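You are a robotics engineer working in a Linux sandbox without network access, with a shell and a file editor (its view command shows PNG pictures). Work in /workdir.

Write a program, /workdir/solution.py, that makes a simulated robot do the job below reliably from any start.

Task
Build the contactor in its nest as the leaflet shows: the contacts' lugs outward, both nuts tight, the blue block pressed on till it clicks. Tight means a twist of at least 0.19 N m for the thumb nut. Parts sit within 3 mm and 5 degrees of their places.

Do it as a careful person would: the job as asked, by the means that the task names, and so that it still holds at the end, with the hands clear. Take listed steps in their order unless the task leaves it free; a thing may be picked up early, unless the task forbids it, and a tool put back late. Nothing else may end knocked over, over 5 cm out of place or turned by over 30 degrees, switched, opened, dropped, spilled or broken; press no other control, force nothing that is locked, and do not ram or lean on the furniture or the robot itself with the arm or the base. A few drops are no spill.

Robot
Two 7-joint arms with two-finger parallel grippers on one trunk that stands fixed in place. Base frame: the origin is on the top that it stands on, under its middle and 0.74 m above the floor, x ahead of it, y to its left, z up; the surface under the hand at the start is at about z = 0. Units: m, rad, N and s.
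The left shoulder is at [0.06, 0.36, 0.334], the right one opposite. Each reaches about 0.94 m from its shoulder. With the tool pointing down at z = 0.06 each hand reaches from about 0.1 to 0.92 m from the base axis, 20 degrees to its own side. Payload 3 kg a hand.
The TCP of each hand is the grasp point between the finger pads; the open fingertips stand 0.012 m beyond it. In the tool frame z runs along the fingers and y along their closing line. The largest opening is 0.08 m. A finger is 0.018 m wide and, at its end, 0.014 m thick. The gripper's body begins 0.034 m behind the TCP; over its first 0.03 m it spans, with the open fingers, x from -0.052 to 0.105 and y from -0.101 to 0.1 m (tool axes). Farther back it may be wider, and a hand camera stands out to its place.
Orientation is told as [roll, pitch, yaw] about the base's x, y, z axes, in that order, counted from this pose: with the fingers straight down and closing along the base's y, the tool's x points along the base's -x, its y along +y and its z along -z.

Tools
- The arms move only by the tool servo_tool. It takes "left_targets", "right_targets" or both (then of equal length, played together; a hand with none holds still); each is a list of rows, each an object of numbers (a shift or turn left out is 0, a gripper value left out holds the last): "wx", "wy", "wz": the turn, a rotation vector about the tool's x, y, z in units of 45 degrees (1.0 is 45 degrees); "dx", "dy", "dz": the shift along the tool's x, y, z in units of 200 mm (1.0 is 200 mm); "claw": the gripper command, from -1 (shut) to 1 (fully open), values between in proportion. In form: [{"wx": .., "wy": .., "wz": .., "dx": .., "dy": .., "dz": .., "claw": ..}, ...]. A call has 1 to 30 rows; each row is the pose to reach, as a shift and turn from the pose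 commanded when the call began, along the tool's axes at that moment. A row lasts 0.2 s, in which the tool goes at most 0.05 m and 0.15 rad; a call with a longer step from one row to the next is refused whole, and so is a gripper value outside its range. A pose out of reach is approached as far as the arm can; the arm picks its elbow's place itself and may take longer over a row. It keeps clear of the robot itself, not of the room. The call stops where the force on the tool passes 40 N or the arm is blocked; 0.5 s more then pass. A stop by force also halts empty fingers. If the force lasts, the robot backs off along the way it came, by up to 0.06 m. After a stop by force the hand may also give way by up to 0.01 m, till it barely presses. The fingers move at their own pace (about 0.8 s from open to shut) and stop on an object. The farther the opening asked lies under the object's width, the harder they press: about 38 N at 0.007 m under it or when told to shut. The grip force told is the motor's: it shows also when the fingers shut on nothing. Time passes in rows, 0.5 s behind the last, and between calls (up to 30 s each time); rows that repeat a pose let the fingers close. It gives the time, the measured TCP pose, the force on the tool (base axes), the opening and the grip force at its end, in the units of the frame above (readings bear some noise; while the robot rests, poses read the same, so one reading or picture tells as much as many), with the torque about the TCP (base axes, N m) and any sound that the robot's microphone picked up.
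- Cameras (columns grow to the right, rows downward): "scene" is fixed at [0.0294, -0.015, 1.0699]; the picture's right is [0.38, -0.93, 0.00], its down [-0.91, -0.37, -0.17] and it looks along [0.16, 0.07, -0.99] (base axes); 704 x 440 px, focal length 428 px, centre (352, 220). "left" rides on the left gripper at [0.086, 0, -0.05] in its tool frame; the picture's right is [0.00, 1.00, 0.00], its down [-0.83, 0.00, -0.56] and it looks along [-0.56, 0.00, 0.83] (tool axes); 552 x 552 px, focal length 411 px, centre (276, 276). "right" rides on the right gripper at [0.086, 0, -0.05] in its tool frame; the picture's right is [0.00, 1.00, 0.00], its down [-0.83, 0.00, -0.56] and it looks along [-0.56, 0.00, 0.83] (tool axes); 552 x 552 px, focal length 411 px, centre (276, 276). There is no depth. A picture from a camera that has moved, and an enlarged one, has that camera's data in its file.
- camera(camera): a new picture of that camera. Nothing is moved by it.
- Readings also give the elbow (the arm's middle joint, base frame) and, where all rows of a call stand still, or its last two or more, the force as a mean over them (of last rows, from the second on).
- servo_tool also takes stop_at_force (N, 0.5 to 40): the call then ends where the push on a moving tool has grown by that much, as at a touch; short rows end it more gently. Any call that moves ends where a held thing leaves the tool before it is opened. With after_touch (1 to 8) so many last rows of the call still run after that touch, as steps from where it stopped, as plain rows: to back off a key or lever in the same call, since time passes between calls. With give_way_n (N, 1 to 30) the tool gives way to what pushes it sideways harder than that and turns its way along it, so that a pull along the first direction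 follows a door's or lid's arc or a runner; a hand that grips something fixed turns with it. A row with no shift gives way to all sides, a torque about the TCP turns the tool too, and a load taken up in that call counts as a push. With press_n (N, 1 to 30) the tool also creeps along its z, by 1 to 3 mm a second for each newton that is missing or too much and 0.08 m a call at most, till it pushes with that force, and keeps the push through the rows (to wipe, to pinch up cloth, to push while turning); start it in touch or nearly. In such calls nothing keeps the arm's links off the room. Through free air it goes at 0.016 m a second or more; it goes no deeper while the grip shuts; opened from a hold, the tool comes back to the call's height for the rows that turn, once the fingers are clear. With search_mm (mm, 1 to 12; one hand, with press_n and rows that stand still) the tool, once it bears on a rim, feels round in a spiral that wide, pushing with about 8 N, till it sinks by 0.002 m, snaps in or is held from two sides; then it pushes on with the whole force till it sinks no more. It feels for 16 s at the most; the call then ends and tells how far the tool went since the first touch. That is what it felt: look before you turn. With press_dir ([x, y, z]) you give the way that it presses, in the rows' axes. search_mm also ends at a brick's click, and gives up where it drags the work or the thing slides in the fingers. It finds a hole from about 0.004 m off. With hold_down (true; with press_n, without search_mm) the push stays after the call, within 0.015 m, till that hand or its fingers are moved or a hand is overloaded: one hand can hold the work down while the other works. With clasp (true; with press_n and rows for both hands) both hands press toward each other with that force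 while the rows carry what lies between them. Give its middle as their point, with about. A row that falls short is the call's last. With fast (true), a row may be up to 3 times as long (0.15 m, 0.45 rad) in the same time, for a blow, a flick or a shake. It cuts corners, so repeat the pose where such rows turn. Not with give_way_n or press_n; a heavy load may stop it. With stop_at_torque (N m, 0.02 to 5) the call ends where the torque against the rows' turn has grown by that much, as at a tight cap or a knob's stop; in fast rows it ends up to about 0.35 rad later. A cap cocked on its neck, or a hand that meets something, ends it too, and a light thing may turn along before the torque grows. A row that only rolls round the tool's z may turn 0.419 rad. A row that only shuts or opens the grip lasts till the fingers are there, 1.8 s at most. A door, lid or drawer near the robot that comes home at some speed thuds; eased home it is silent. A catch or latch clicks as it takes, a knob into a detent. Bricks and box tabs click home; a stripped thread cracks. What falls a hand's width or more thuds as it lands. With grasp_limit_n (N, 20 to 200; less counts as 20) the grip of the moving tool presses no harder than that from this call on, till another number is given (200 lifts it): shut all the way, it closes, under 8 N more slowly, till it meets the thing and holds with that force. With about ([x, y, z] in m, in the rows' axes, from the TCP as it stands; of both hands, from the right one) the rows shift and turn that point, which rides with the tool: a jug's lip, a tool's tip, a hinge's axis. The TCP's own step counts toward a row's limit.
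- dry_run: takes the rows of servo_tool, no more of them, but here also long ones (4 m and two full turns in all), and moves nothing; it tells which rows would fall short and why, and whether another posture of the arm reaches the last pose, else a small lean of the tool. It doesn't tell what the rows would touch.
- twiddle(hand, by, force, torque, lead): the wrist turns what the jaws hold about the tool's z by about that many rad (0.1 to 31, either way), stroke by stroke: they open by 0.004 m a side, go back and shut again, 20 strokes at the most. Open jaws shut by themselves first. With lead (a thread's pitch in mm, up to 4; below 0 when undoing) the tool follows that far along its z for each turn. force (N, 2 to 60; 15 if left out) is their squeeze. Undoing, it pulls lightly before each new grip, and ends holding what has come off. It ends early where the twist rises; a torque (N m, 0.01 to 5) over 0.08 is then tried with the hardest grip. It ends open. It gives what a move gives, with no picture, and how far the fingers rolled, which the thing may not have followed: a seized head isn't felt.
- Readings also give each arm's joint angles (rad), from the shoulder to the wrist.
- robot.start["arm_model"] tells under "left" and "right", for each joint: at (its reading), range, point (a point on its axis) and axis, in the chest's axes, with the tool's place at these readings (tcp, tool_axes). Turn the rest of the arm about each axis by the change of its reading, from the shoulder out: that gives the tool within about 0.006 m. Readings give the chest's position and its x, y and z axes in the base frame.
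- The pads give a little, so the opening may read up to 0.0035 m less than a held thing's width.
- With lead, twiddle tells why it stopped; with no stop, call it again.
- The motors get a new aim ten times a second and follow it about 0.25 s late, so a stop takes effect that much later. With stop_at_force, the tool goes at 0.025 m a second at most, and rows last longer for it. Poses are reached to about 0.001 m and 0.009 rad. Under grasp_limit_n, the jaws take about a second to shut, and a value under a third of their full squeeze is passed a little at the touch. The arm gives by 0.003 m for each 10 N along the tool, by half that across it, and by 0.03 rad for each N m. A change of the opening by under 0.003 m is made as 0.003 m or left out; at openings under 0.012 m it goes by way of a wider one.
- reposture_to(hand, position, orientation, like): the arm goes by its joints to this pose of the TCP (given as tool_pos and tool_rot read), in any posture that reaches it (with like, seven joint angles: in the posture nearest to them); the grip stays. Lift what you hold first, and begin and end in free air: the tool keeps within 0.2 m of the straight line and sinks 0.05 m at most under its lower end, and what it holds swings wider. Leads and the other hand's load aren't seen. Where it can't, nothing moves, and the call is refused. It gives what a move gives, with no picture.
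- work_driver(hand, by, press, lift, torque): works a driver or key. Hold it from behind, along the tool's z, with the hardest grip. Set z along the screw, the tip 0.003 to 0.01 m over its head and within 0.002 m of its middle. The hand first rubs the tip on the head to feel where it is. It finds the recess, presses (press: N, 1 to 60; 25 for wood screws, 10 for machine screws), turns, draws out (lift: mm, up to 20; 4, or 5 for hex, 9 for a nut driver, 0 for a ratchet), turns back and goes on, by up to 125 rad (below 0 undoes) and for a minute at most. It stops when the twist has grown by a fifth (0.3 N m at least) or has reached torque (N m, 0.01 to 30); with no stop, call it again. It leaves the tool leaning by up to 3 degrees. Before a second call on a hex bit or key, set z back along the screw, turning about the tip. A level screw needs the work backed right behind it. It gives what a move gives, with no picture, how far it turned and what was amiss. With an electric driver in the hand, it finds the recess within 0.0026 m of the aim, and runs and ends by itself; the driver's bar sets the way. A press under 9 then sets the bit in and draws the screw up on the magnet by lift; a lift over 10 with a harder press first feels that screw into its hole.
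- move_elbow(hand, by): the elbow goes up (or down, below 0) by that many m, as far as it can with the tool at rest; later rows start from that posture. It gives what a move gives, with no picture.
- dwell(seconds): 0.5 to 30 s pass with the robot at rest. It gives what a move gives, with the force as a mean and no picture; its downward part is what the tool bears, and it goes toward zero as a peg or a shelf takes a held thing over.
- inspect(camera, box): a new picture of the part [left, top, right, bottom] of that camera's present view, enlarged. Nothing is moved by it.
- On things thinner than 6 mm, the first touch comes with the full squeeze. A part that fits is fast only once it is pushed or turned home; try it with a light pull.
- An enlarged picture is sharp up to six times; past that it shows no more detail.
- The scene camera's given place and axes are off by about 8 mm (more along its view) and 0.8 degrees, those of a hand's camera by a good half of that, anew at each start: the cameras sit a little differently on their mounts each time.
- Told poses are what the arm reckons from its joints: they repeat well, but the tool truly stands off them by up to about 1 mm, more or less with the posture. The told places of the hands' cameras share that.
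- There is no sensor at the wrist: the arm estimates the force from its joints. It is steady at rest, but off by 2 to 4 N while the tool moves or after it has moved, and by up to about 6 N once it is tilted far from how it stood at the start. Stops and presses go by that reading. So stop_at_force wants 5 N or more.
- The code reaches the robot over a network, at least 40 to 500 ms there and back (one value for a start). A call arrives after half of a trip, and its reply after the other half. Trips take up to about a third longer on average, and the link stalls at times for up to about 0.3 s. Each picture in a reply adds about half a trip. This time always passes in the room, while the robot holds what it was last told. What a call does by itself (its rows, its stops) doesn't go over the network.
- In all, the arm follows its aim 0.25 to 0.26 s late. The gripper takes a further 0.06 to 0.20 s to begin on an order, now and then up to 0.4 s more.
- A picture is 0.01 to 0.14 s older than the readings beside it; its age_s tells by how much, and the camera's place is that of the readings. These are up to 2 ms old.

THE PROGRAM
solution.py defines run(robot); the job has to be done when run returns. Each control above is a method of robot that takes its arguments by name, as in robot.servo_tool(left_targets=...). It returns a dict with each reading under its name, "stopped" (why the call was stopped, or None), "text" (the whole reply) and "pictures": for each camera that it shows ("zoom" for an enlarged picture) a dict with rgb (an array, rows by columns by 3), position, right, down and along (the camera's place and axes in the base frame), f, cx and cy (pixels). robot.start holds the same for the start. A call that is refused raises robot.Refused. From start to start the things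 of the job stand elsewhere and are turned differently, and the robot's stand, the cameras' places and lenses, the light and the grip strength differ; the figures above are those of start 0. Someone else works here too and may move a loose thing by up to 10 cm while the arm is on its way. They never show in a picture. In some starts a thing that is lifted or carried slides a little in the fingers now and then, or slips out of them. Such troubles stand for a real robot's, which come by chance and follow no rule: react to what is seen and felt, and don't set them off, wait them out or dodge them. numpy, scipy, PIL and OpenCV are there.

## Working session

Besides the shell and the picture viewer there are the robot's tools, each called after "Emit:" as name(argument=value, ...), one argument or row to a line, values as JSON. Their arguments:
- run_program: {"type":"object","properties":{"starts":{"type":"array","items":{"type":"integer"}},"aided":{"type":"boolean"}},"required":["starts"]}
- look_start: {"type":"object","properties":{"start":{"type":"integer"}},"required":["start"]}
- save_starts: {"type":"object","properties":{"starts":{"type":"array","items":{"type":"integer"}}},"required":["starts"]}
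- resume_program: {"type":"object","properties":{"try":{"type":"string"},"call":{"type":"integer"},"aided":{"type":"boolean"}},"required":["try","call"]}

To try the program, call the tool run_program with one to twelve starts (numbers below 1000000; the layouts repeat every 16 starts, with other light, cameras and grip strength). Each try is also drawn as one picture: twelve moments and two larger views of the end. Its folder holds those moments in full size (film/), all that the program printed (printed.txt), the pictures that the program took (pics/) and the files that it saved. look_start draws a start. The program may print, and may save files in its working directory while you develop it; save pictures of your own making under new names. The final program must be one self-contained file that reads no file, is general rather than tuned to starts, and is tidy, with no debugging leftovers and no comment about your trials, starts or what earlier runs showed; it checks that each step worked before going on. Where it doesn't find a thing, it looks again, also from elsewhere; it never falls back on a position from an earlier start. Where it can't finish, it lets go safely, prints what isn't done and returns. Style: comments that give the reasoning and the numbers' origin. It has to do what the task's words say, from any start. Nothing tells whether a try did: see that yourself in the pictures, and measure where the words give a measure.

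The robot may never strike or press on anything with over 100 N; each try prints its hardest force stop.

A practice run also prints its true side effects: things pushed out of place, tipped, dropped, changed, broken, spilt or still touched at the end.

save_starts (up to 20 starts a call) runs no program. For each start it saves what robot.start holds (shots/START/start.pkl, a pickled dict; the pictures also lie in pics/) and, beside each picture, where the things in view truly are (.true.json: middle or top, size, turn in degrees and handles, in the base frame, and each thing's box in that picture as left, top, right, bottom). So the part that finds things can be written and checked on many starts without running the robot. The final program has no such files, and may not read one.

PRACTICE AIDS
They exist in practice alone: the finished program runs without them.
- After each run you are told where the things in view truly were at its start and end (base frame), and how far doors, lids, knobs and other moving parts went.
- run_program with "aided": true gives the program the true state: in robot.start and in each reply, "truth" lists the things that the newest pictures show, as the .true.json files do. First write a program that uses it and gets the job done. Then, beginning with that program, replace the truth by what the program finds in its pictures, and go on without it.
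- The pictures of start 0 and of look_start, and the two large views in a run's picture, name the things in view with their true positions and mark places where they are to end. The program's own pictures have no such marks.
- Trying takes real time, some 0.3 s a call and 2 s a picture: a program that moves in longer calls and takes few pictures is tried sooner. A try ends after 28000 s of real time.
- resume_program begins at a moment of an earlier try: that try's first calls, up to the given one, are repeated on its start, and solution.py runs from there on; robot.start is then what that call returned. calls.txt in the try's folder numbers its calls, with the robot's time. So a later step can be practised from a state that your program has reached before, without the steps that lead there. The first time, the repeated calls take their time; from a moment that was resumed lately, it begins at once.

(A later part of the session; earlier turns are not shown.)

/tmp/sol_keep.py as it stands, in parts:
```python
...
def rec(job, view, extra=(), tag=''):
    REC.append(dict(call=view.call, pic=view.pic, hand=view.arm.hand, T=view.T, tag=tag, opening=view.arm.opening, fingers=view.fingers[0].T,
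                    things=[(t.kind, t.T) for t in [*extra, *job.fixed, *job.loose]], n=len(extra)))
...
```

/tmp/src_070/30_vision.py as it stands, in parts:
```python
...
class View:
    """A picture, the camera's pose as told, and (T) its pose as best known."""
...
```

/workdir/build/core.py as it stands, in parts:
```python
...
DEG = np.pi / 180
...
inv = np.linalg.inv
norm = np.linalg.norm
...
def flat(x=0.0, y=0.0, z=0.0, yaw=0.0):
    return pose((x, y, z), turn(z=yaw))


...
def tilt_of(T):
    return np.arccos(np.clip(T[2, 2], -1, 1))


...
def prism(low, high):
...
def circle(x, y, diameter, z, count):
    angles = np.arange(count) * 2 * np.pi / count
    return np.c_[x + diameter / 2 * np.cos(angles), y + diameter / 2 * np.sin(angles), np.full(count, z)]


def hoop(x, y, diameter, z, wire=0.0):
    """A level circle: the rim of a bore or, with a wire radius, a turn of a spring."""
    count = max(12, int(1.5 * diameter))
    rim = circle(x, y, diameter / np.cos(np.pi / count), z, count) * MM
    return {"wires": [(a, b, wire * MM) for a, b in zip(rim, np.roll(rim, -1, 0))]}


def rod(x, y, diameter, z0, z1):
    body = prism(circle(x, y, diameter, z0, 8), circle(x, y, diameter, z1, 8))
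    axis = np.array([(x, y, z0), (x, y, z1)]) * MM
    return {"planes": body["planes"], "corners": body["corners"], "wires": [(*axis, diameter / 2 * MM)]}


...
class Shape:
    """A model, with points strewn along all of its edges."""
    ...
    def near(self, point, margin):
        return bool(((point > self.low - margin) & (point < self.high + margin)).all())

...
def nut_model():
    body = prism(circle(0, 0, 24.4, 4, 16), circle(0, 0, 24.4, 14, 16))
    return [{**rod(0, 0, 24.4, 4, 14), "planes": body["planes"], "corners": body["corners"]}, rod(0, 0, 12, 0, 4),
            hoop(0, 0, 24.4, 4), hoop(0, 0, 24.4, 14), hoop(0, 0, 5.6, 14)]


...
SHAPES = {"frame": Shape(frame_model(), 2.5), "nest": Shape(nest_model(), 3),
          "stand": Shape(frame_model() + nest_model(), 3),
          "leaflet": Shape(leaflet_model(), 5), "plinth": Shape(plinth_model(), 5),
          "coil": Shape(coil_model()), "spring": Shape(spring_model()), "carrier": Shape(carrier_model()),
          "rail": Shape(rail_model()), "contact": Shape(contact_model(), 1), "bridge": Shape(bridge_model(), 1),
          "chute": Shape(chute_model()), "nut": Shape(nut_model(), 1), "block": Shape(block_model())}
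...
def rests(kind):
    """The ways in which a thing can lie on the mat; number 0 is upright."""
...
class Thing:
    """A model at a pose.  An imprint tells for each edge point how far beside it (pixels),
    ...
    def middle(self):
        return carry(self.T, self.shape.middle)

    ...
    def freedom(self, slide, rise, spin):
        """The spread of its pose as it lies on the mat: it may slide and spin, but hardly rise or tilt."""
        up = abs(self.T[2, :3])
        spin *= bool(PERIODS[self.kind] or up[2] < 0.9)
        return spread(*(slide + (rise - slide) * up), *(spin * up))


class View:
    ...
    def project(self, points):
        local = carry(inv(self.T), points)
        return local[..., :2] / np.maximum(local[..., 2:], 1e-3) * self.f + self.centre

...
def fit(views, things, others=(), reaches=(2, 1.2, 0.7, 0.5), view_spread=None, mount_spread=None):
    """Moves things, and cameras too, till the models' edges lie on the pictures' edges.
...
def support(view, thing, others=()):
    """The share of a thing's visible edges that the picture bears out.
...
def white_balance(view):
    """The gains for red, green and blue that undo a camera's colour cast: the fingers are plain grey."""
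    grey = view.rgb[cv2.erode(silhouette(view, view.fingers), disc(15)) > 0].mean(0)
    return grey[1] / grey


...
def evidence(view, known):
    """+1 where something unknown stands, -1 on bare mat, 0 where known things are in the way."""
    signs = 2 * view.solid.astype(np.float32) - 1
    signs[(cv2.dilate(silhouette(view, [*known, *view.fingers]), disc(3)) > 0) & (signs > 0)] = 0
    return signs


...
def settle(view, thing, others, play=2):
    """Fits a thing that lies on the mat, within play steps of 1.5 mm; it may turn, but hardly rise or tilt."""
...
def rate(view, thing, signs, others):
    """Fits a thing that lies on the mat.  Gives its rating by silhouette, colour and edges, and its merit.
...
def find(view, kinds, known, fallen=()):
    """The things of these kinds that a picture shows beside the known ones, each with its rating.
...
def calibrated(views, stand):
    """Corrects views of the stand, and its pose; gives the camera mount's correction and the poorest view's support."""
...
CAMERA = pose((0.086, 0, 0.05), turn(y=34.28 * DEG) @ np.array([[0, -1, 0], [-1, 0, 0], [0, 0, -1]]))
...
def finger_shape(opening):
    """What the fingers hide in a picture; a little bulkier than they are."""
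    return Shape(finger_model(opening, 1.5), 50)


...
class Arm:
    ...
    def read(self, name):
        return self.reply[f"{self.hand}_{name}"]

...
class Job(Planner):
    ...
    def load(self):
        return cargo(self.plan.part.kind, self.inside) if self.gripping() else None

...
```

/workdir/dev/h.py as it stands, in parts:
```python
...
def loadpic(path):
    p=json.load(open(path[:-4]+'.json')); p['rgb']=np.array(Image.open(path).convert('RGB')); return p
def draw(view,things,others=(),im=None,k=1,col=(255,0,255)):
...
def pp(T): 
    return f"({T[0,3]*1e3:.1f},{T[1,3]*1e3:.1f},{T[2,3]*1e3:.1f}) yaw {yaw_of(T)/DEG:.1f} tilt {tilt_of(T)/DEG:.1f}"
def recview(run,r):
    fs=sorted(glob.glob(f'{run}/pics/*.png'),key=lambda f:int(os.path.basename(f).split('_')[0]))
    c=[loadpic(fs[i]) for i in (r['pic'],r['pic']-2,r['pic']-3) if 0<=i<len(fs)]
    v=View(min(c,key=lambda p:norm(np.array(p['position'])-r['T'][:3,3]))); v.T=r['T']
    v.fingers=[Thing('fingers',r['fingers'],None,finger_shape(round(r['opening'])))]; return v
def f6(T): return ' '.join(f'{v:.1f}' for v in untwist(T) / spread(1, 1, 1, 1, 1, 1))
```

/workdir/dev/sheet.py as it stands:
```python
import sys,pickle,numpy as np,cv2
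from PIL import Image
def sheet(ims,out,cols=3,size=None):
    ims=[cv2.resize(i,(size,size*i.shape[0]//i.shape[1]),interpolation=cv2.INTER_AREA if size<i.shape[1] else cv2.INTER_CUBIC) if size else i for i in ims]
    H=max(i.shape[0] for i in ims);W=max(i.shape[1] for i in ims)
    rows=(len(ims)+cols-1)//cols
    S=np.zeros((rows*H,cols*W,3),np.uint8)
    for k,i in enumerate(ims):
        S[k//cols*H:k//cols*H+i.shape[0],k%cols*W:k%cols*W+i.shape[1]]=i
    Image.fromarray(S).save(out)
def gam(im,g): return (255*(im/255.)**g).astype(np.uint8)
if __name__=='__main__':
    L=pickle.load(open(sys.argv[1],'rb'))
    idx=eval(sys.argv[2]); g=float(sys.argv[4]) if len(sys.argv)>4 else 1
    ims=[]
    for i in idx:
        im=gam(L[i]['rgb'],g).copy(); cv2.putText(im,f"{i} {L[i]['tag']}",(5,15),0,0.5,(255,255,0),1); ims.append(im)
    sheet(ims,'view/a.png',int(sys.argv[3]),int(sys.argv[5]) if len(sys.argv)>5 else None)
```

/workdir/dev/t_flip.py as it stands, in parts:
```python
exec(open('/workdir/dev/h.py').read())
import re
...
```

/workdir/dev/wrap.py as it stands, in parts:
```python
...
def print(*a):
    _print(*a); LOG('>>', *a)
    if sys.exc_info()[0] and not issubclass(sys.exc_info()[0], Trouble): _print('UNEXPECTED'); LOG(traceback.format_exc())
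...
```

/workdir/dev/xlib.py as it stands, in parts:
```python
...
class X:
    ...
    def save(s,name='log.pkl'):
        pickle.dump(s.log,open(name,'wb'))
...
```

View /tmp/n95.png

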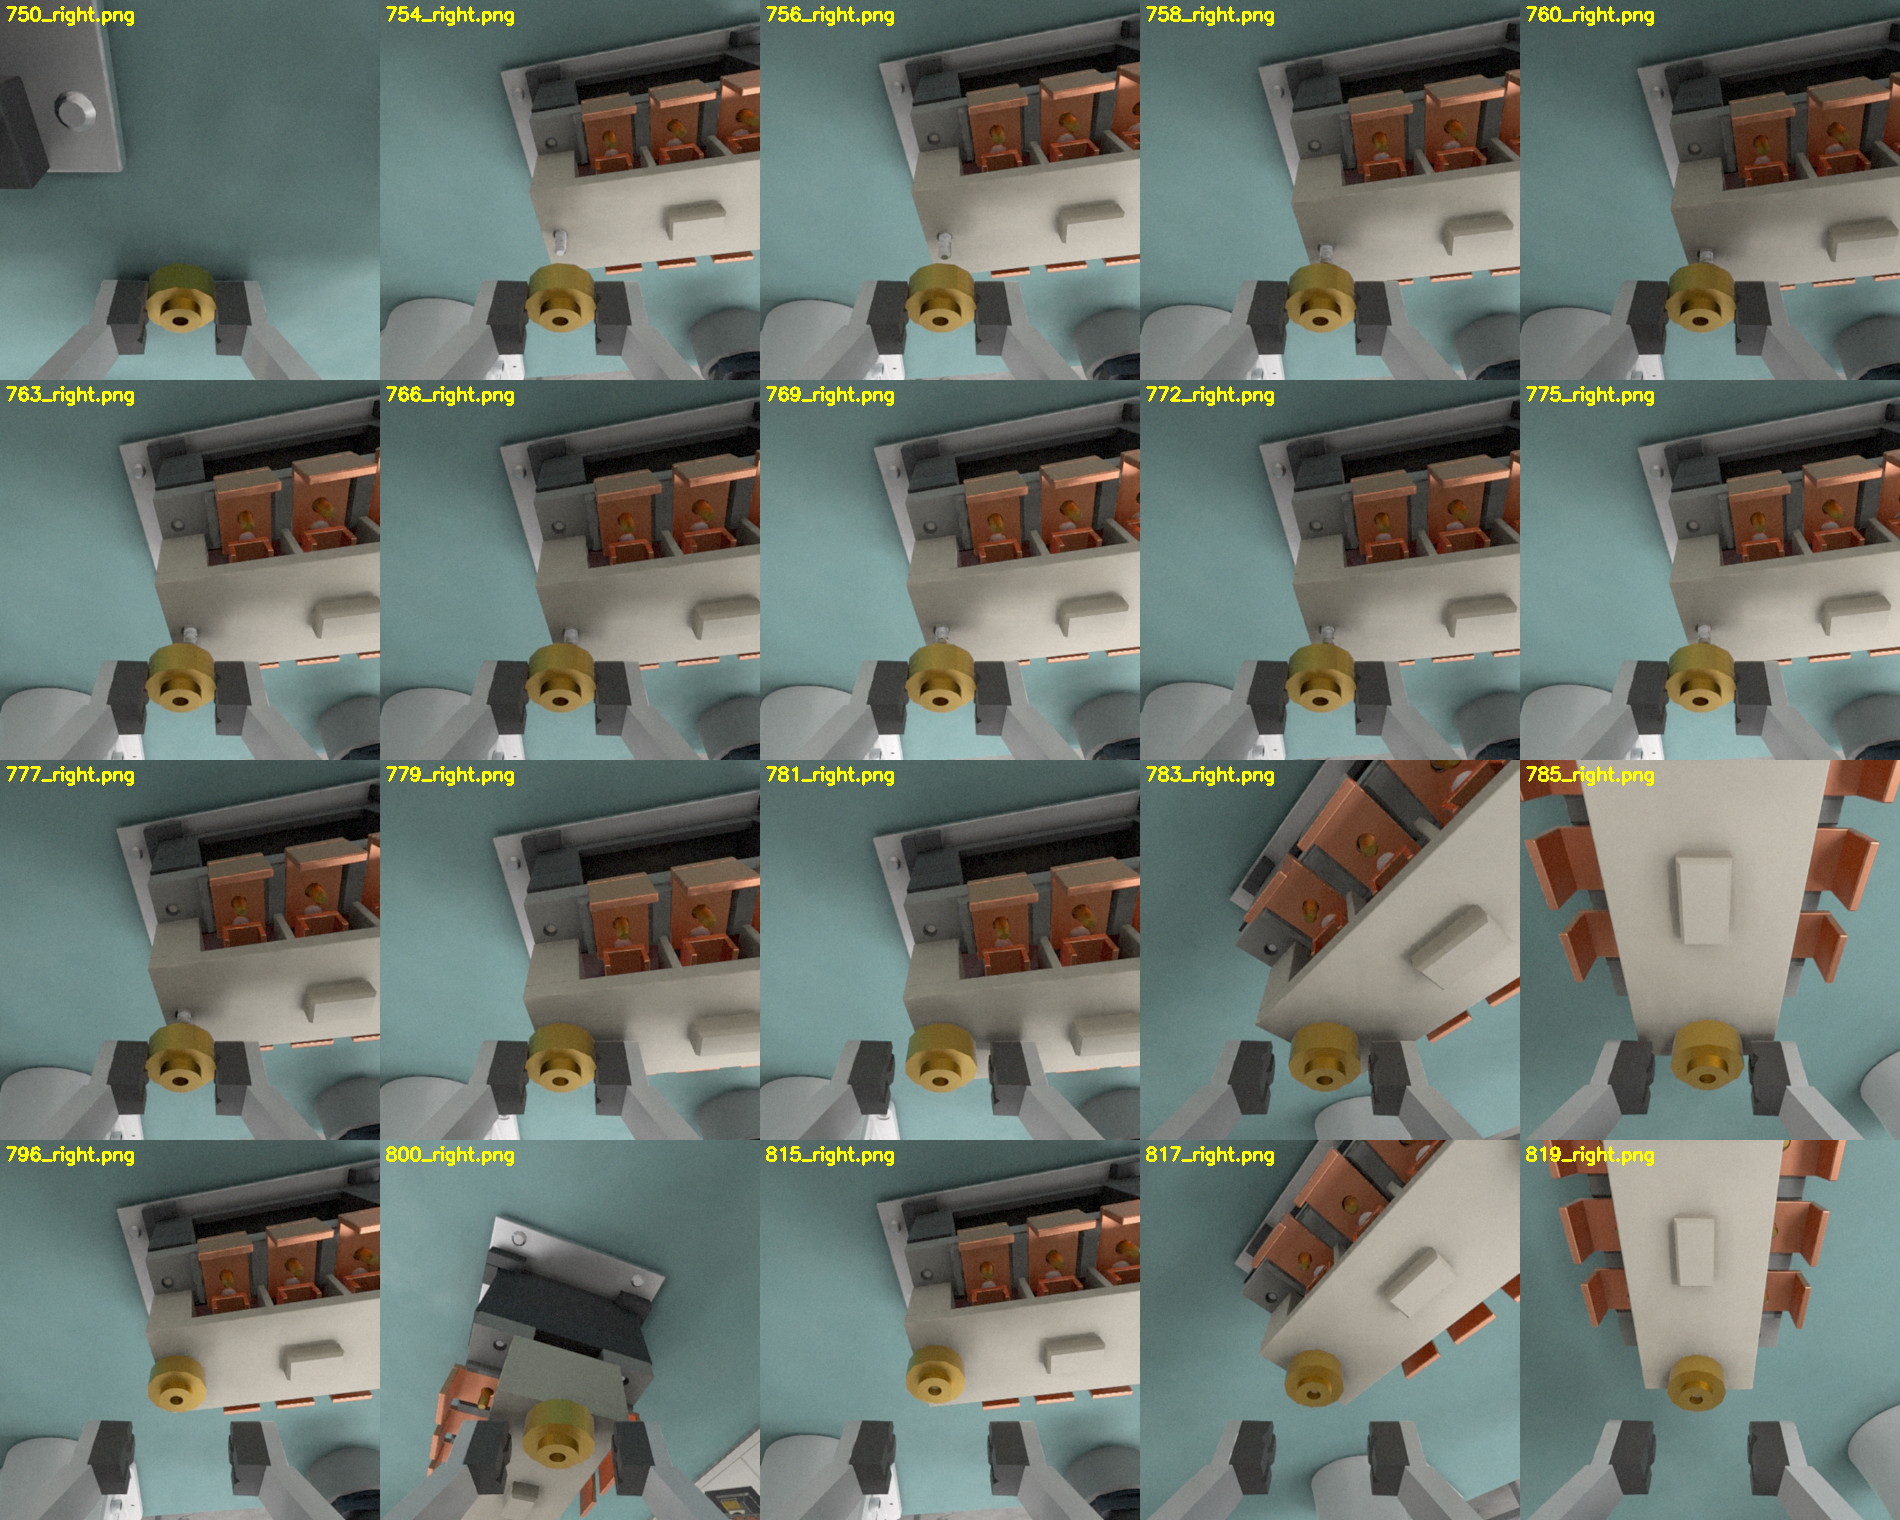

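```bash
cd /workdir && python3 - <<'EOF'
exec(open('/workdir/dev/h.py').read())
fs=sorted(glob.glob('runs/071_start95/pics/*.png'),key=lambda f:int(os.path.basename(f).split('_')[0]))[-31:-19]
ims=[]
for f in fs:
    p=loadpic(f); im=cv2.resize(gam(p['rgb'],0.7),(460,460)); cv2.putText(im,os.path.basename(f),(5,20),0,0.6,(255,255,0),2); ims.append(im)
    v=View(p); H=v.T@inv(CAMERA); print(os.path.basename(f),pp(H))
Image.fromarray(np.vstack([np.hstack(ims[i:i+4]) for i in range(0,12,4)])).save('/tmp/n95b.png')
EOF
sed -n '/^def scan/,$p' src/30_vision.py; grep -n "def support" -A12 src/30_vision.py; grep -n "def borne_out" -A14 src/30_vision.py
```

```text
706_left.png (302.5,40.6,152.4) yaw 170.7 tilt 0.0
708_left.png (302.0,41.7,144.6) yaw 170.2 tilt 0.0
710_left.png (302.1,41.4,140.4) yaw 170.2 tilt 0.0
712_left.png (301.8,41.3,131.3) yaw 170.2 tilt 0.0
715_left.png (301.6,40.4,129.4) yaw -60.3 tilt 0.2
719_left.png (301.1,41.3,128.6) yaw -60.8 tilt 0.3
722_left.png (302.5,41.7,127.1) yaw 39.8 tilt 0.2
725_left.png (301.5,41.6,127.4) yaw 32.4 tilt 0.0
731_left.png (301.4,41.9,166.8) yaw 25.6 tilt 0.0
736_left.png (196.8,-12.7,65.4) yaw 110.2 tilt 50.0
746_right.png (194.5,-7.6,65.7) yaw 0.1 tilt 0.1
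750_right.png (195.2,-6.8,17.5) yaw 0.1 tilt 0.1
def scan(view, thing, poses, others, blur):
    """Rates many poses of a thing at once, by how well edges in the picture run along the model's."""
    keep = view.visible(thing, others)
    if len(keep) == 0:
        return np.zeros(len(poses))
    keep = keep[::max(1, len(keep) // 400)]
    field = cv2.GaussianBlur(view.grain, (0, 0), max(0.7, blur * MM * view.scale(thing.T[:3, 3])))
    poses = inv(view.T) @ np.array(poses)
    points = thing.shape.outline(carry(inv(thing.T), view.T[:3, 3]))[keep]
    ends = [(points + k * thing.shape.tangents[keep]) @ poses[:, :3, :3].transpose(0, 2, 1) + poses[:, None, :3, 3]
            for k in (0, 1e-4)]
    pixels, ahead = (e[..., :2] / e[..., 2:] * view.f + view.centre for e in ends)
    along = unit(ahead - pixels)
    found = cv2.remap(field, pixels.astype(np.float32), None, cv2.INTER_LINEAR)
    return (found[..., 0] * (along[..., 1] ** 2 - along[..., 0] ** 2)
            - found[..., 1] * 2 * along[..., 0] * along[..., 1]).mean(1)


def best_fit(view, thing, poses, freedom, others, blur, count=5):
    """Fits a thing from where it is and from the most promising of many poses; gives the best support and pose.

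    One fit alone may latch on to the wrong one of several parallel edges.  blur is half the poses' spacing, in mm.
    """
    rated = []
    for T in [thing.T, *poses[np.argsort(-scan(view, thing, poses, others, blur))[:count]]]:
        trial = Thing(thing.kind, T, thing.imprint)
        fit([view], {trial: freedom}, others, np.array([2, 1.4, 1, 0.7, 0.5, 0.4]) * blur)
        rated.append((support(view, trial, others), trial.T))
    return max(rated, key=rating_of)


201:def support(view, thing, others=()):
202-    """The share of a thing's visible edges that the picture bears out.
203-
204-    It is some 0.8 at the true pose and 0.3 at a false one, so the bars for it lie between these.
205-    """
206-    marks = borne_out(view, thing, others)
207-    return float(marks.mean()) if len(marks) >= 12 else 0.0
208-
209-
210-def imprint_of(view, thing, others):
211-    keep, imprint = view.visible(thing, others), np.zeros((len(thing.shape.points), 2))
212-    if len(keep):
213-        *_, offsets, clearness = view.measure(thing, keep, 0.7)
191:def borne_out(view, thing, others):
192-    """For each visible edge point of a thing, how clearly the picture shows an edge just there (0 to 1)."""
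193-    keep = view.visible(thing, others)
194-    if len(keep) == 0:
195-        return np.zeros(0)
196-    *_, offsets, clearness = view.measure(thing, keep, 0.7)
197-    near = max(1.0, 0.35 * MM * view.scale(thing.middle())) if thing.imprint is None else 0.7
198-    return clearness * (abs(offsets) < near)
199-
200-
201-def support(view, thing, others=()):
202-    """The share of a thing's visible edges that the picture bears out.
203-
204-    It is some 0.8 at the true pose and 0.3 at a false one, so the bars for it lie between these.
205-    """
```

View /tmp/n95b.png

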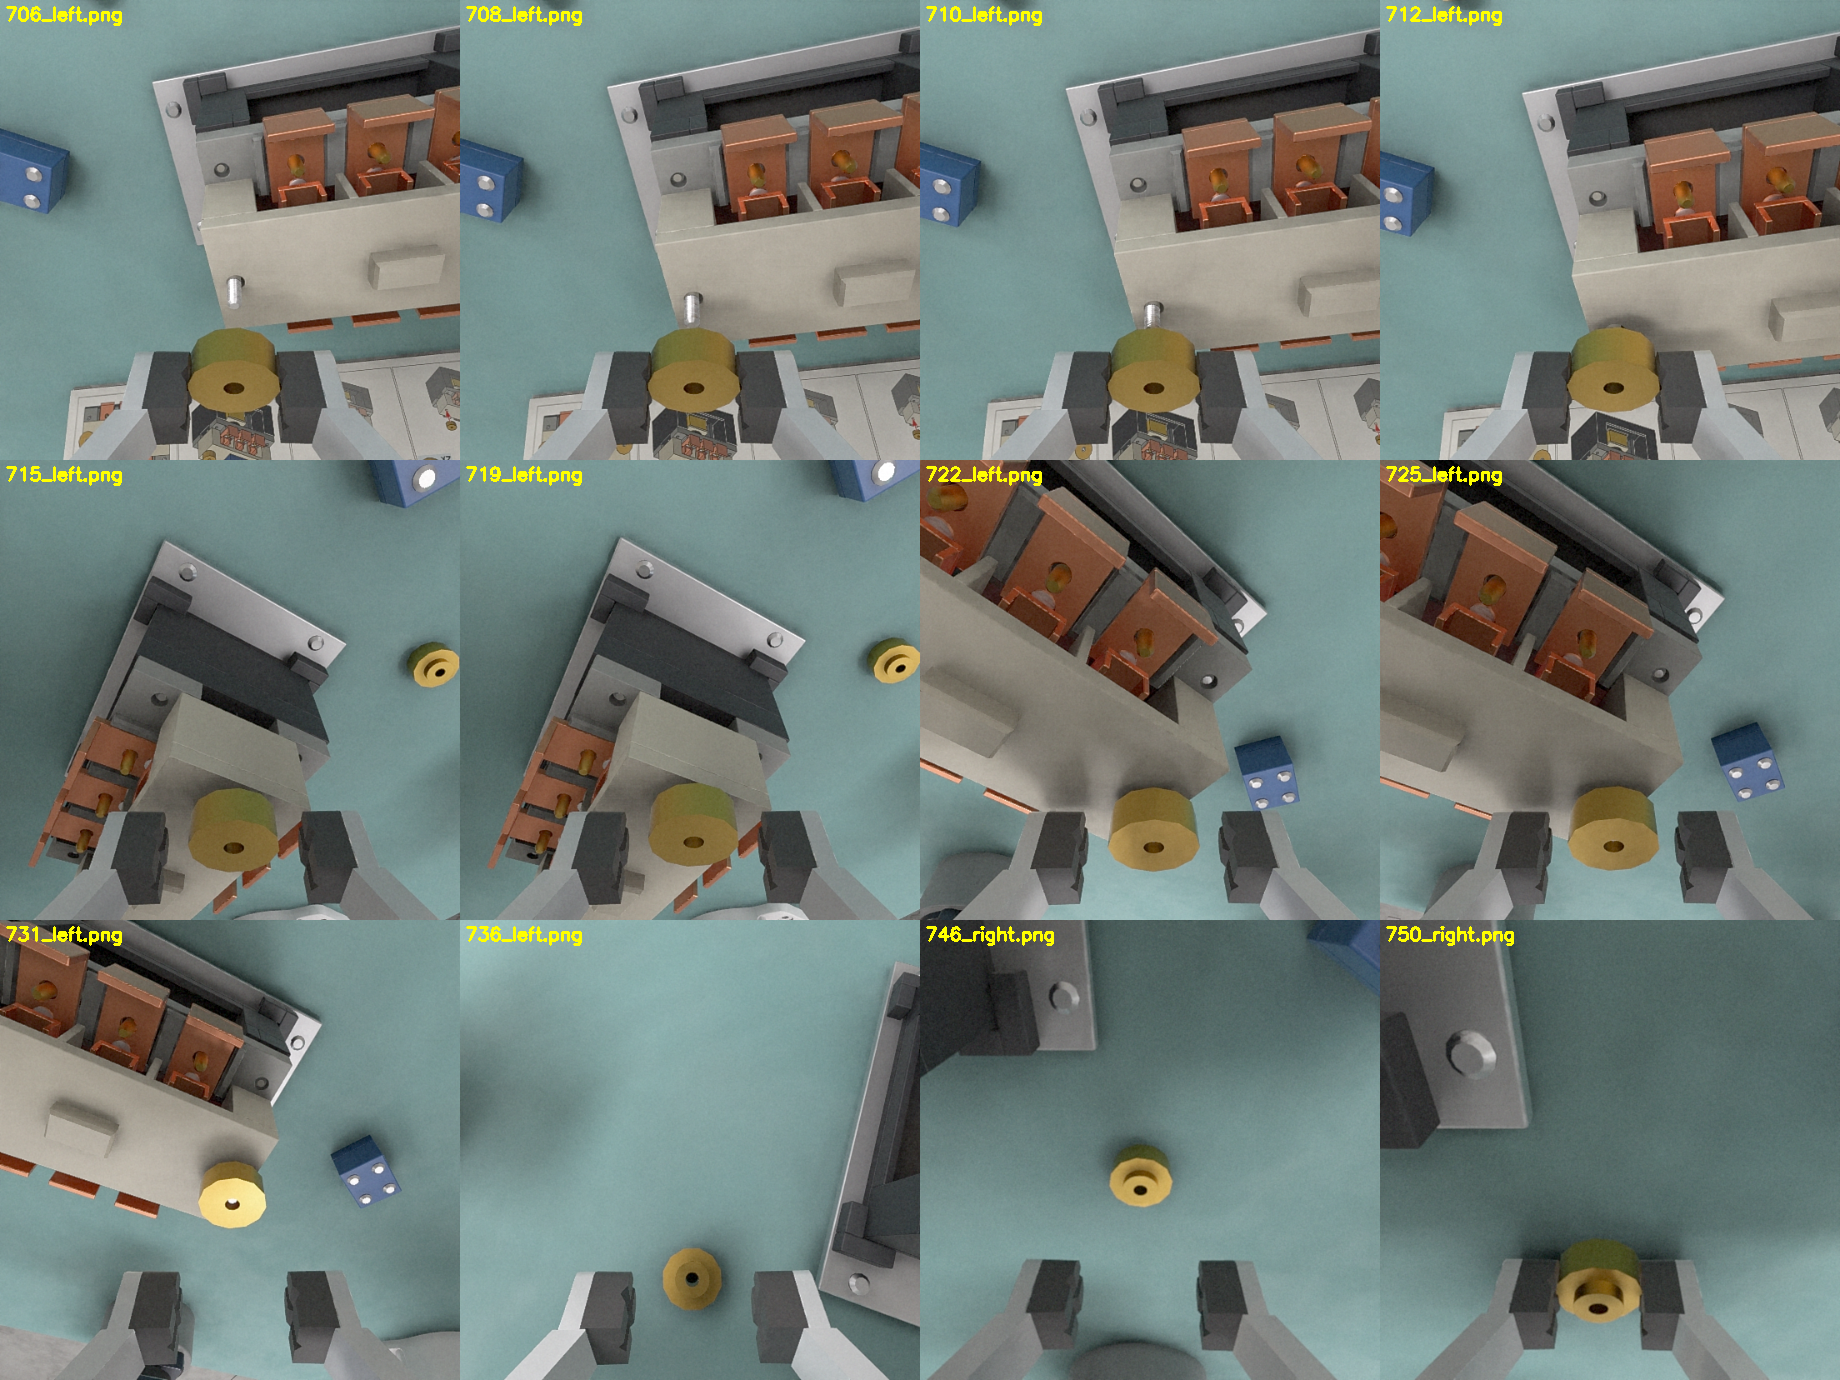

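```bash
cd /workdir && cat > /tmp/t_nut.py <<'EOF'
exec(open('/workdir/dev/h.py').read())
from multiprocessing import Pool
old=SHAPES['nut']
new=Shape(nut_model()+[hoop(0,0,12,0),hoop(0,0,12,4),hoop(0,0,5.6,0)],1)
run='runs/071_start95'
fs=sorted(glob.glob(run+'/pics/*.png'),key=lambda f:int(os.path.basename(f).split('_')[0]))
def mk(f,mount=np.eye(4),op=34,gains=1.0):
    v=View(loadpic(f),mount,gains); v.fingers=[Thing('fingers',v.T@inv(CAMERA@mount),None,finger_shape(op))]; return v
early=[f for f in fs[:40] if 'zoom' not in f and 'scene' not in f]
mounts={};gains={}
for h in ('left','right'):
    c=[f for f in early if h in f]; gains[h]=white_balance(mk(c[0],op=80))
    vs=[mk(f,op=80) for f in c[2:6]]
    st=Thing('stand',flat(.3,.1,0,90*DEG)); mounts[h],s=calibrated(vs,st); print(h,[os.path.basename(f) for f in c[:6]],f6(mounts[h]),s)
def both(v,known,near):
    out=[]
    for sh in (old,new):
        SHAPES['nut']=sh
        signs=evidence(v,known); res=[]
        for rest in (0,2):
            t=Thing('nut',flat(*near[:2])@rests('nut')[rest].T); settle(v,t,known,5)
            r,m=rate(v,t,signs,known); res.append('%.2f/%4.1f/%.2f'%(r,m,support(v,t,known)))
        f=[(round(float(r),2),t.rest()) for r,t in find(v,['nut'],known,{'nut'}) if norm(t.middle()[:2]-near[:2])<0.015]
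        out.append(' '.join(res)+' -> '+str(f))
    return '   ||   '.join(out)
known=[Thing('frame',st.T),Thing('nest',st.T)]
for name,op in (('715_left',34),('736_left',34),('746_right',34),('750_right',24)):
    h=name.split('_')[1]; v=mk(f'{run}/pics/{name}.png',mounts[h],op,gains[h])
    print(name,both(v,known,np.array([.195,-.007])))
jobs=[]
for run2 in sorted(glob.glob('runs/06[58]_start*')):
    R=pickle.load(open(run2+'/rec.pkl','rb'))
    for r in R:
        if r['tag']=='note':
            for k,T in r['things']:
                if k=='nut' and norm(T[:2,3]-r['fingers'][:2,3])<0.02 and r['fingers'][2,3]<0.09: jobs.append((run2,r,T))
def one(a):
    run2,r,T=a; v=recview(run2,r); v.gains=white_balance(v)
    known=[Thing(k,U) for k,U in r['things'] if U is not T]
    return f"{run2[5:]} {r['pic']} tilt {tilt_of(r['fingers'])/DEG:.0f} rest {Thing('nut',T).rest()} "+both(v,known,T[:3,3])
with Pool(os.cpu_count()) as p:
    for o in p.imap(one,jobs): print(o)
EOF
timeout 250 python3 /tmp/t_nut.py
```

```text
left ['000_left.png', '006_left.png', '070_left.png', '074_left.png', '078_left.png', '081_left.png'] -2.0 -2.0 0.6 0.1 0.3 0.0 0.7353443503379822
right ['000_right.png', '007_right.png', '046_right.png', '050_right.png', '054_right.png', '058_right.png'] 3.4 0.1 -0.6 0.0 -0.4 -0.3 0.7152650356292725
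715_left 0.77/41.8/0.79 0.82/41.5/0.89 -> [(0.82, 0)]   ||   0.77/41.8/0.79 0.69/31.8/0.62 -> [(0.77, 0)]
736_left 0.84/44.4/0.76 0.88/40.8/0.85 -> [(0.88, 0)]   ||   0.84/44.4/0.76 0.69/25.1/0.53 -> [(0.84, 0)]
746_right 0.80/45.3/0.70 0.85/45.0/0.81 -> [(0.84, 0)]   ||   0.80/45.3/0.70 0.71/31.6/0.57 -> [(0.79, 0)]
750_right 0.55/14.5/0.55 0.60/17.3/0.67 -> [(0.6, 2)]   ||   0.55/14.5/0.55 0.51/11.8/0.49 -> [(0.55, 0)]
065_start176 178 tilt 0 rest 0 0.95/80.4/0.96 0.66/16.5/0.54 -> [(0.95, 0)]   ||   0.95/80.4/0.96 0.54/ 2.1/0.37 -> [(0.95, 0)]
065_start176 179 tilt 0 rest 0 0.93/79.2/0.97 0.54/ 5.3/0.42 -> [(0.93, 0)]   ||   0.93/79.2/0.97 0.47/-4.9/0.31 -> [(0.93, 0)]
065_start176 190 tilt 15 rest 0 0.94/79.3/0.95 0.65/14.7/0.51 -> [(0.94, 0)]   ||   0.94/79.3/0.95 0.52/-2.9/0.33 -> [(0.94, 0)]
065_start176 193 tilt 15 rest 0 0.94/78.0/0.96 0.69/19.5/0.56 -> [(0.94, 0)]   ||   0.94/78.0/0.96 0.57/ 4.4/0.38 -> [(0.94, 0)]
065_start176 194 tilt 0 rest 0 0.91/74.1/0.94 0.60/12.1/0.50 -> [(0.9, 0)]   ||   0.91/74.1/0.94 0.50/-0.3/0.35 -> [(0.9, 0)]
065_start178 181 tilt 0 rest 0 0.88/69.6/0.94 0.59/11.6/0.50 -> [(0.88, 0)]   ||   0.88/69.6/0.94 0.48/-2.1/0.33 -> [(0.88, 0)]
065_start178 195 tilt 0 rest 0 0.96/83.1/0.98 0.63/13.4/0.50 -> [(0.96, 0)]   ||   0.96/83.1/0.98 0.53/-0.3/0.35 -> [(0.96, 0)]
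065_start179 184 tilt 0 rest 0 0.96/83.3/0.98 0.69/19.1/0.55 -> [(0.96, 0)]   ||   0.96/83.3/0.98 0.56/ 3.1/0.37 -> [(0.96, 0)]
065_start179 196 tilt 0 rest 0 0.94/80.4/0.96 0.62/12.8/0.50 -> [(0.94, 0)]   ||   0.94/80.4/0.96 0.52/-0.4/0.35 -> [(0.94, 0)]
065_start180 177 tilt 1 rest 0 0.92/75.7/0.94 0.65/15.7/0.53 -> [(0.92, 0)]   ||   0.92/75.7/0.94 0.53/ 1.4/0.36 -> [(0.92, 0)]
065_start180 178 tilt 0 rest 0 0.92/75.3/0.94 0.57/ 8.3/0.46 -> [(0.91, 0)]   ||   0.92/75.3/0.94 0.49/-1.2/0.34 -> [(0.91, 0)]
065_start180 190 tilt 48 rest 0 0.82/45.2/0.80 0.62/11.9/0.53 -> [(0.83, 0)]   ||   0.82/45.2/0.80 0.49/-2.2/0.33 -> [(0.83, 0)]
065_start180 193 tilt 48 rest 0 0.86/49.9/0.84 0.66/15.1/0.57 -> [(0.86, 0)]   ||   0.86/49.9/0.84 0.50/-2.3/0.33 -> [(0.86, 0)]
065_start180 194 tilt 0 rest 0 0.91/69.6/0.87 0.63/12.3/0.49 -> [(0.91, 0)]   ||   0.91/69.6/0.87 0.53/-0.8/0.34 -> [(0.91, 0)]
065_start182 179 tilt 0 rest 0 0.95/79.8/0.95 0.65/14.0/0.50 -> [(0.95, 0)]   ||   0.95/79.8/0.95 0.54/-0.2/0.35 -> [(0.95, 0)]
065_start182 190 tilt 0 rest 0 0.88/65.8/0.88 0.62/14.9/0.54 -> [(0.87, 0)]   ||   0.88/65.8/0.88 0.52/ 2.6/0.37 -> [(0.87, 0)]
065_start183 186 tilt 0 rest 0 0.89/69.0/0.90 0.66/19.0/0.58 -> [(0.89, 0)]   ||   0.89/69.0/0.90 0.55/ 5.4/0.39 -> [(0.89, 0)]
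065_start183 197 tilt 0 rest 0 0.88/66.3/0.87 0.64/15.5/0.54 -> [(0.88, 0)]   ||   0.88/66.3/0.87 0.54/ 4.9/0.39 -> [(0.88, 0)]
065_start187 37 tilt 15 rest 0 -0.00/ 0.0/0.99 -0.00/ 0.0/0.42 -> []   ||   -0.00/ 0.0/0.99 -0.00/-0.0/0.30 -> []
065_start187 42 tilt 15 rest 0 0.95/80.0/0.96 0.65/16.5/0.54 -> [(0.95, 0)]   ||   0.95/80.0/0.96 0.55/ 3.9/0.38 -> [(0.95, 0)]
065_start187 188 tilt 1 rest 0 0.96/82.6/0.97 0.64/14.1/0.51 -> [(0.96, 0)]   ||   0.96/82.6/0.97 0.53/ 0.1/0.35 -> [(0.96, 0)]
065_start187 199 tilt 30 rest 0 0.87/60.4/0.84 0.57/ 6.1/0.42 -> [(0.87, 0)]   ||   0.87/60.4/0.84 0.49/-6.2/0.30 -> [(0.87, 0)]
065_start187 202 tilt 30 rest 0 0.86/58.3/0.84 0.59/ 6.9/0.43 -> [(0.86, 0)]   ||   0.86/58.3/0.84 0.47/-9.4/0.28 -> [(0.86, 0)]
065_start187 203 tilt 0 rest 0 0.53/21.4/0.77 0.34/ 2.2/0.42 -> [(0.41, 1)]   ||   0.53/21.4/0.77 0.30/-1.0/0.33 -> [(0.38, 1)]
065_start188 217 tilt 0 rest 0 0.73/35.2/0.67 0.57/ 9.6/0.48 -> [(0.72, 0)]   ||   0.73/35.2/0.67 0.47/-1.8/0.33 -> [(0.72, 0)]
065_start188 229 tilt 15 rest 0 0.90/71.7/0.92 0.56/ 6.6/0.43 -> [(0.9, 0)]   ||   0.90/71.7/0.92 0.48/-2.5/0.33 -> [(0.9, 0)]
065_start188 232 tilt 15 rest 0 0.81/53.2/0.82 0.54/ 7.0/0.45 -> [(0.8, 0)]   ||   0.81/53.2/0.82 0.45/-3.5/0.32 -> [(0.8, 0)]
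065_start188 233 tilt 0 rest 0 0.89/67.5/0.87 0.65/16.3/0.54 -> [(0.9, 0)]   ||   0.89/67.5/0.87 0.53/ 0.8/0.36 -> [(0.9, 0)]
065_start190 170 tilt 0 rest 0 0.93/76.3/0.92 0.68/19.5/0.57 -> [(0.93, 0)]   ||   0.93/76.3/0.92 0.56/ 3.6/0.38 -> [(0.93, 0)]
065_start190 171 tilt 0 rest 0 0.94/79.2/0.97 0.57/ 7.5/0.45 -> [(0.94, 0)]   ||   0.94/79.2/0.97 0.47/-4.9/0.31 -> [(0.94, 0)]
065_start190 182 tilt 15 rest 0 0.93/78.6/0.96 0.63/13.9/0.51 -> [(0.93, 0)]   ||   0.93/78.6/0.96 0.53/ 2.9/0.37 -> [(0.93, 0)]
065_start190 185 tilt 15 rest 0 0.93/78.3/0.96 0.69/22.9/0.62 -> [(0.93, 0)]   ||   0.93/78.3/0.96 0.58/ 9.5/0.42 -> [(0.93, 0)]
065_start190 186 tilt 0 rest 0 0.91/74.5/0.94 0.62/13.1/0.51 -> [(0.92, 0)]   ||   0.91/74.5/0.94 0.51/-0.9/0.34 -> [(0.92, 0)]
065_start190 189 tilt 0 rest 0 0.91/73.8/0.94 0.68/21.4/0.61 -> [(0.92, 0)]   ||   0.91/73.8/0.94 0.57/ 8.5/0.42 -> [(0.92, 0)]
068_start135 221 tilt 0 rest 0 0.94/78.3/0.96 0.67/20.0/0.59 -> [(0.94, 0)]   ||   0.94/78.3/0.96 0.54/ 3.8/0.38 -> [(0.94, 0)]
068_start135 222 tilt 0 rest 0 0.92/75.6/0.95 0.48/-0.2/0.35 -> [(0.91, 0)]   ||   0.92/75.6/0.95 0.33/-3.6/0.29 -> [(0.91, 0)]
068_start135 234 tilt 0 rest 0 0.88/66.6/0.89 0.61/13.6/0.52 -> [(0.88, 0)]   ||   0.88/66.6/0.89 0.50/-0.6/0.34 -> [(0.88, 0)]
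068_start165 200 tilt 0 rest 0 0.96/84.0/0.98 0.70/20.5/0.57 -> [(0.96, 0)]   ||   0.96/84.0/0.98 0.57/ 4.7/0.38 -> [(0.96, 0)]
068_start165 211 tilt 30 rest 0 0.91/64.4/0.91 0.59/ 7.2/0.44 -> [(0.91, 0)]   ||   0.91/64.4/0.91 0.47/-7.4/0.29 -> [(0.91, 0)]
068_start165 214 tilt 30 rest 0 0.89/60.2/0.88 0.67/16.1/0.55 -> [(0.89, 0)]   ||   0.89/60.2/0.88 0.54/ 1.8/0.36 -> [(0.89, 0)]
068_start165 215 tilt 1 rest 0 0.89/67.3/0.89 0.67/19.9/0.59 -> [(0.89, 0)]   ||   0.89/67.3/0.89 0.54/ 5.2/0.39 -> [(0.89, 0)]
068_start165 216 tilt 0 rest 0 0.91/73.7/0.95 0.55/ 7.1/0.45 -> [(0.91, 0)]   ||   0.91/73.7/0.95 0.47/-2.7/0.33 -> [(0.91, 0)]
068_start188 190 tilt 0 rest 0 0.69/28.8/0.62 0.56/10.1/0.49 -> [(0.68, 0)]   ||   0.69/28.8/0.62 0.46/-2.8/0.32 -> [(0.68, 0)]
068_start188 202 tilt 15 rest 0 0.90/71.2/0.91 0.61/12.6/0.51 -> [(0.91, 0)]   ||   0.90/71.2/0.91 0.51/ 1.3/0.36 -> [(0.91, 0)]
068_start188 205 tilt 15 rest 0 0.82/53.9/0.81 0.58/10.4/0.49 -> [(0.8, 0)]   ||   0.82/53.9/0.81 0.48/-1.7/0.33 -> [(0.8, 0)]
068_start188 206 tilt 0 rest 0 0.69/29.1/0.61 0.57/10.2/0.49 -> [(0.69, 0)]   ||   0.69/29.1/0.61 0.48/-1.7/0.34 -> [(0.69, 0)]
068_start188 207 tilt 0 rest 0 0.67/25.0/0.57 0.49/ 3.6/0.41 -> [(0.67, 0)]   ||   0.67/25.0/0.57 0.40/-7.1/0.28 -> [(0.67, 0)]
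068_start71 191 tilt 0 rest 0 0.94/78.3/0.95 0.63/13.9/0.51 -> [(0.93, 0)]   ||   0.94/78.3/0.95 0.52/ 0.4/0.35 -> [(0.93, 0)]
068_start71 192 tilt 0 rest 0 0.89/69.3/0.91 0.47/-1.0/0.34 -> [(0.88, 0)]   ||   0.89/69.3/0.91 0.40/-11.0/0.25 -> [(0.88, 0)]
068_start71 205 tilt 0 rest 0 0.82/54.1/0.81 0.59/11.9/0.51 -> [(0.81, 0)]   ||   0.82/54.1/0.81 0.48/-1.1/0.34 -> [(0.81, 0)]
068_start71 206 tilt 0 rest 0 0.82/53.7/0.79 0.46/-0.1/0.35 -> [(0.79, 0)]   ||   0.82/53.7/0.79 0.41/-8.4/0.27 -> [(0.79, 0)]
068_start75 45 tilt 15 rest 0 0.91/76.0/0.99 0.56/ 5.7/0.42 -> [(0.91, 0)]   ||   0.91/76.0/0.99 0.49/-2.3/0.33 -> [(0.91, 0)]
068_start75 48 tilt 15 rest 0 0.94/79.0/0.95 0.64/15.2/0.53 -> [(0.94, 0)]   ||   0.94/79.0/0.95 0.54/ 3.5/0.38 -> [(0.94, 0)]
068_start75 181 tilt 0 rest 0 0.87/67.8/0.97 0.59/14.0/0.55 -> [(0.87, 0)]   ||   0.87/67.8/0.97 0.49/ 2.2/0.37 -> [(0.87, 0)]
068_start75 193 tilt 30 rest 0 0.90/62.9/0.89 0.62/10.5/0.48 -> [(0.9, 0)]   ||   0.90/62.9/0.89 0.52/-2.0/0.33 -> [(0.9, 0)]
068_start75 196 tilt 30 rest 0 0.89/61.4/0.88 0.62/10.5/0.48 -> [(0.88, 0)]   ||   0.89/61.4/0.88 0.52/-2.0/0.33 -> [(0.88, 0)]
068_start75 197 tilt 0 rest 0 0.93/75.7/0.92 0.66/17.9/0.56 -> [(0.93, 0)]   ||   0.93/75.7/0.92 0.54/ 2.7/0.37 -> [(0.93, 0)]
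068_start75 198 tilt 0 rest 0 0.93/77.4/0.96 0.49/ 1.6/0.37 -> [(0.92, 0)]   ||   0.93/77.4/0.96 0.43/-7.7/0.28 -> [(0.92, 0)]
068_start83 230 tilt 0 rest 0 0.95/80.2/0.95 0.66/17.7/0.55 -> [(0.95, 0)]   ||   0.95/80.2/0.95 0.54/ 2.7/0.37 -> [(0.95, 0)]
068_start83 231 tilt 0 rest 0 0.93/77.6/0.96 0.48/ 0.5/0.36 -> [(0.91, 0)]   ||   0.93/77.6/0.96 0.33/-4.3/0.28 -> [(0.91, 0)]
068_start83 242 tilt 0 rest 0 0.96/83.1/0.97 0.70/20.9/0.58 -> [(0.96, 0)]   ||   0.96/83.1/0.97 0.57/ 4.8/0.38 -> [(0.96, 0)]
068_start84 167 tilt 1 rest 0 0.82/52.4/0.77 0.62/13.9/0.52 -> [(0.81, 0)]   ||   0.82/52.4/0.77 0.52/ 1.4/0.36 -> [(0.81, 0)]
068_start84 179 tilt 15 rest 0 0.89/69.1/0.92 0.56/ 8.1/0.46 -> [(0.88, 0)]   ||   0.89/69.1/0.92 0.48/-2.1/0.33 -> [(0.88, 0)]
068_start84 182 tilt 15 rest 0 0.88/66.2/0.90 0.64/17.8/0.58 -> [(0.87, 0)]   ||   0.88/66.2/0.90 0.52/ 4.8/0.39 -> [(0.87, 0)]
068_start84 183 tilt 0 rest 0 0.90/69.1/0.89 0.63/14.7/0.53 -> [(0.9, 0)]   ||   0.90/69.1/0.89 0.53/ 2.2/0.37 -> [(0.9, 0)]
068_start88 175 tilt 0 rest 0 0.78/53.6/0.93 0.53/10.1/0.52 -> [(0.78, 0)]   ||   0.78/53.6/0.93 0.44/-0.2/0.35 -> [(0.78, 0)]
068_start88 186 tilt 0 rest 0 0.92/74.4/0.92 0.63/14.4/0.52 -> [(0.92, 0)]   ||   0.92/74.4/0.92 0.52/ 0.6/0.35 -> [(0.92, 0)]
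```

```bash
cd /workdir && sed -i '/^for name,op in/,$d' /tmp/t_nut.py && cat >> /tmp/t_nut.py <<'EOF'
V=[mk(f'{run}/pics/{name}.png',mounts[name.split('_')[1]],op,gains[name.split('_')[1]]) for name,op in (('715_left',34),('736_left',34),('746_right',34),('750_right',24))]
def model(d,h,b,foot):
    body = prism(circle(0, 0, 24.4, 4, 16), circle(0, 0, 24.4, 14, 16))
    return [{**rod(0, 0, 24.4, 4, 14), "planes": body["planes"], "corners": body["corners"]}, rod(0, 0, d, 4-h, 4),
            hoop(0, 0, 24.4, 4), hoop(0, 0, 24.4, 14), hoop(0, 0, 5.6, 14), hoop(0,0,d,4-h), hoop(0,0,b,4-h)]+([hoop(0,0,d,4)] if foot else [])
def one(a):
    SHAPES['nut']=Shape(model(*a),1); out=[]
    for v in V:
        t=Thing('nut',flat(.195,-.007)@rests('nut')[2].T); settle(v,t,known,5)
        fit([v],{t:t.freedom(2,2,0)},known,(0.8,0.6,0.4,0.3))
        out.append(support(v,t,known))
    return a,np.round(out,2),round(float(np.mean(out)),3)
with Pool(os.cpu_count()) as p:
    res=p.map(one,list(itertools.product((11,12,13,13.5,14,14.5,15),(3,4,5),(5.6,),(0,1))))
for r in sorted(res,key=lambda r:-r[2])[:12]: print(r)
best=max(res,key=lambda r:r[2])[0]
SHAPES['nut']=Shape(model(*best),1); ims=[]
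for v in V:
    t=Thing('nut',flat(.195,-.007)@rests('nut')[2].T); settle(v,t,known,5); fit([v],{t:t.freedom(2,2,0)},known,(0.8,0.6,0.4,0.3))
    im=draw(v,[t],k=4); c=((v.project(t.middle())+.5)*4).astype(int); im=cv2.copyMakeBorder(im,250,250,250,250,0); ims.append(im[c[1]:c[1]+500,c[0]:c[0]+500])
Image.fromarray(np.hstack(ims)).save('/tmp/boss.png')
EOF
timeout 250 python3 /tmp/t_nut.py
```

```text
left ['000_left.png', '006_left.png', '070_left.png', '074_left.png', '078_left.png', '081_left.png'] -2.0 -2.0 0.6 0.1 0.3 0.0 0.7353443503379822
right ['000_right.png', '007_right.png', '046_right.png', '050_right.png', '054_right.png', '058_right.png'] 3.4 0.1 -0.6 0.0 -0.4 -0.3 0.7152650356292725
((14, 4, 5.6, 1), array([0.78, 0.83, 0.75, 0.87]), 0.81)
((14, 4, 5.6, 0), array([0.77, 0.86, 0.72, 0.86]), 0.801)
((13.5, 4, 5.6, 1), array([0.78, 0.81, 0.73, 0.85]), 0.791)
((13.5, 4, 5.6, 0), array([0.76, 0.85, 0.69, 0.84]), 0.786)
((14.5, 4, 5.6, 0), array([0.73, 0.79, 0.72, 0.84]), 0.769)
((14.5, 4, 5.6, 1), array([0.75, 0.77, 0.7 , 0.8 ]), 0.756)
((13.5, 3, 5.6, 1), array([0.78, 0.77, 0.77, 0.63]), 0.74)
((14, 5, 5.6, 0), array([0.73, 0.86, 0.68, 0.69]), 0.739)
((13.5, 3, 5.6, 0), array([0.75, 0.84, 0.74, 0.6 ]), 0.733)
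((14, 5, 5.6, 1), array([0.75, 0.83, 0.7 , 0.64]), 0.731)
((14.5, 5, 5.6, 0), array([0.75, 0.74, 0.7 , 0.72]), 0.731)
((13.5, 5, 5.6, 1), array([0.72, 0.82, 0.69, 0.65]), 0.72)
```

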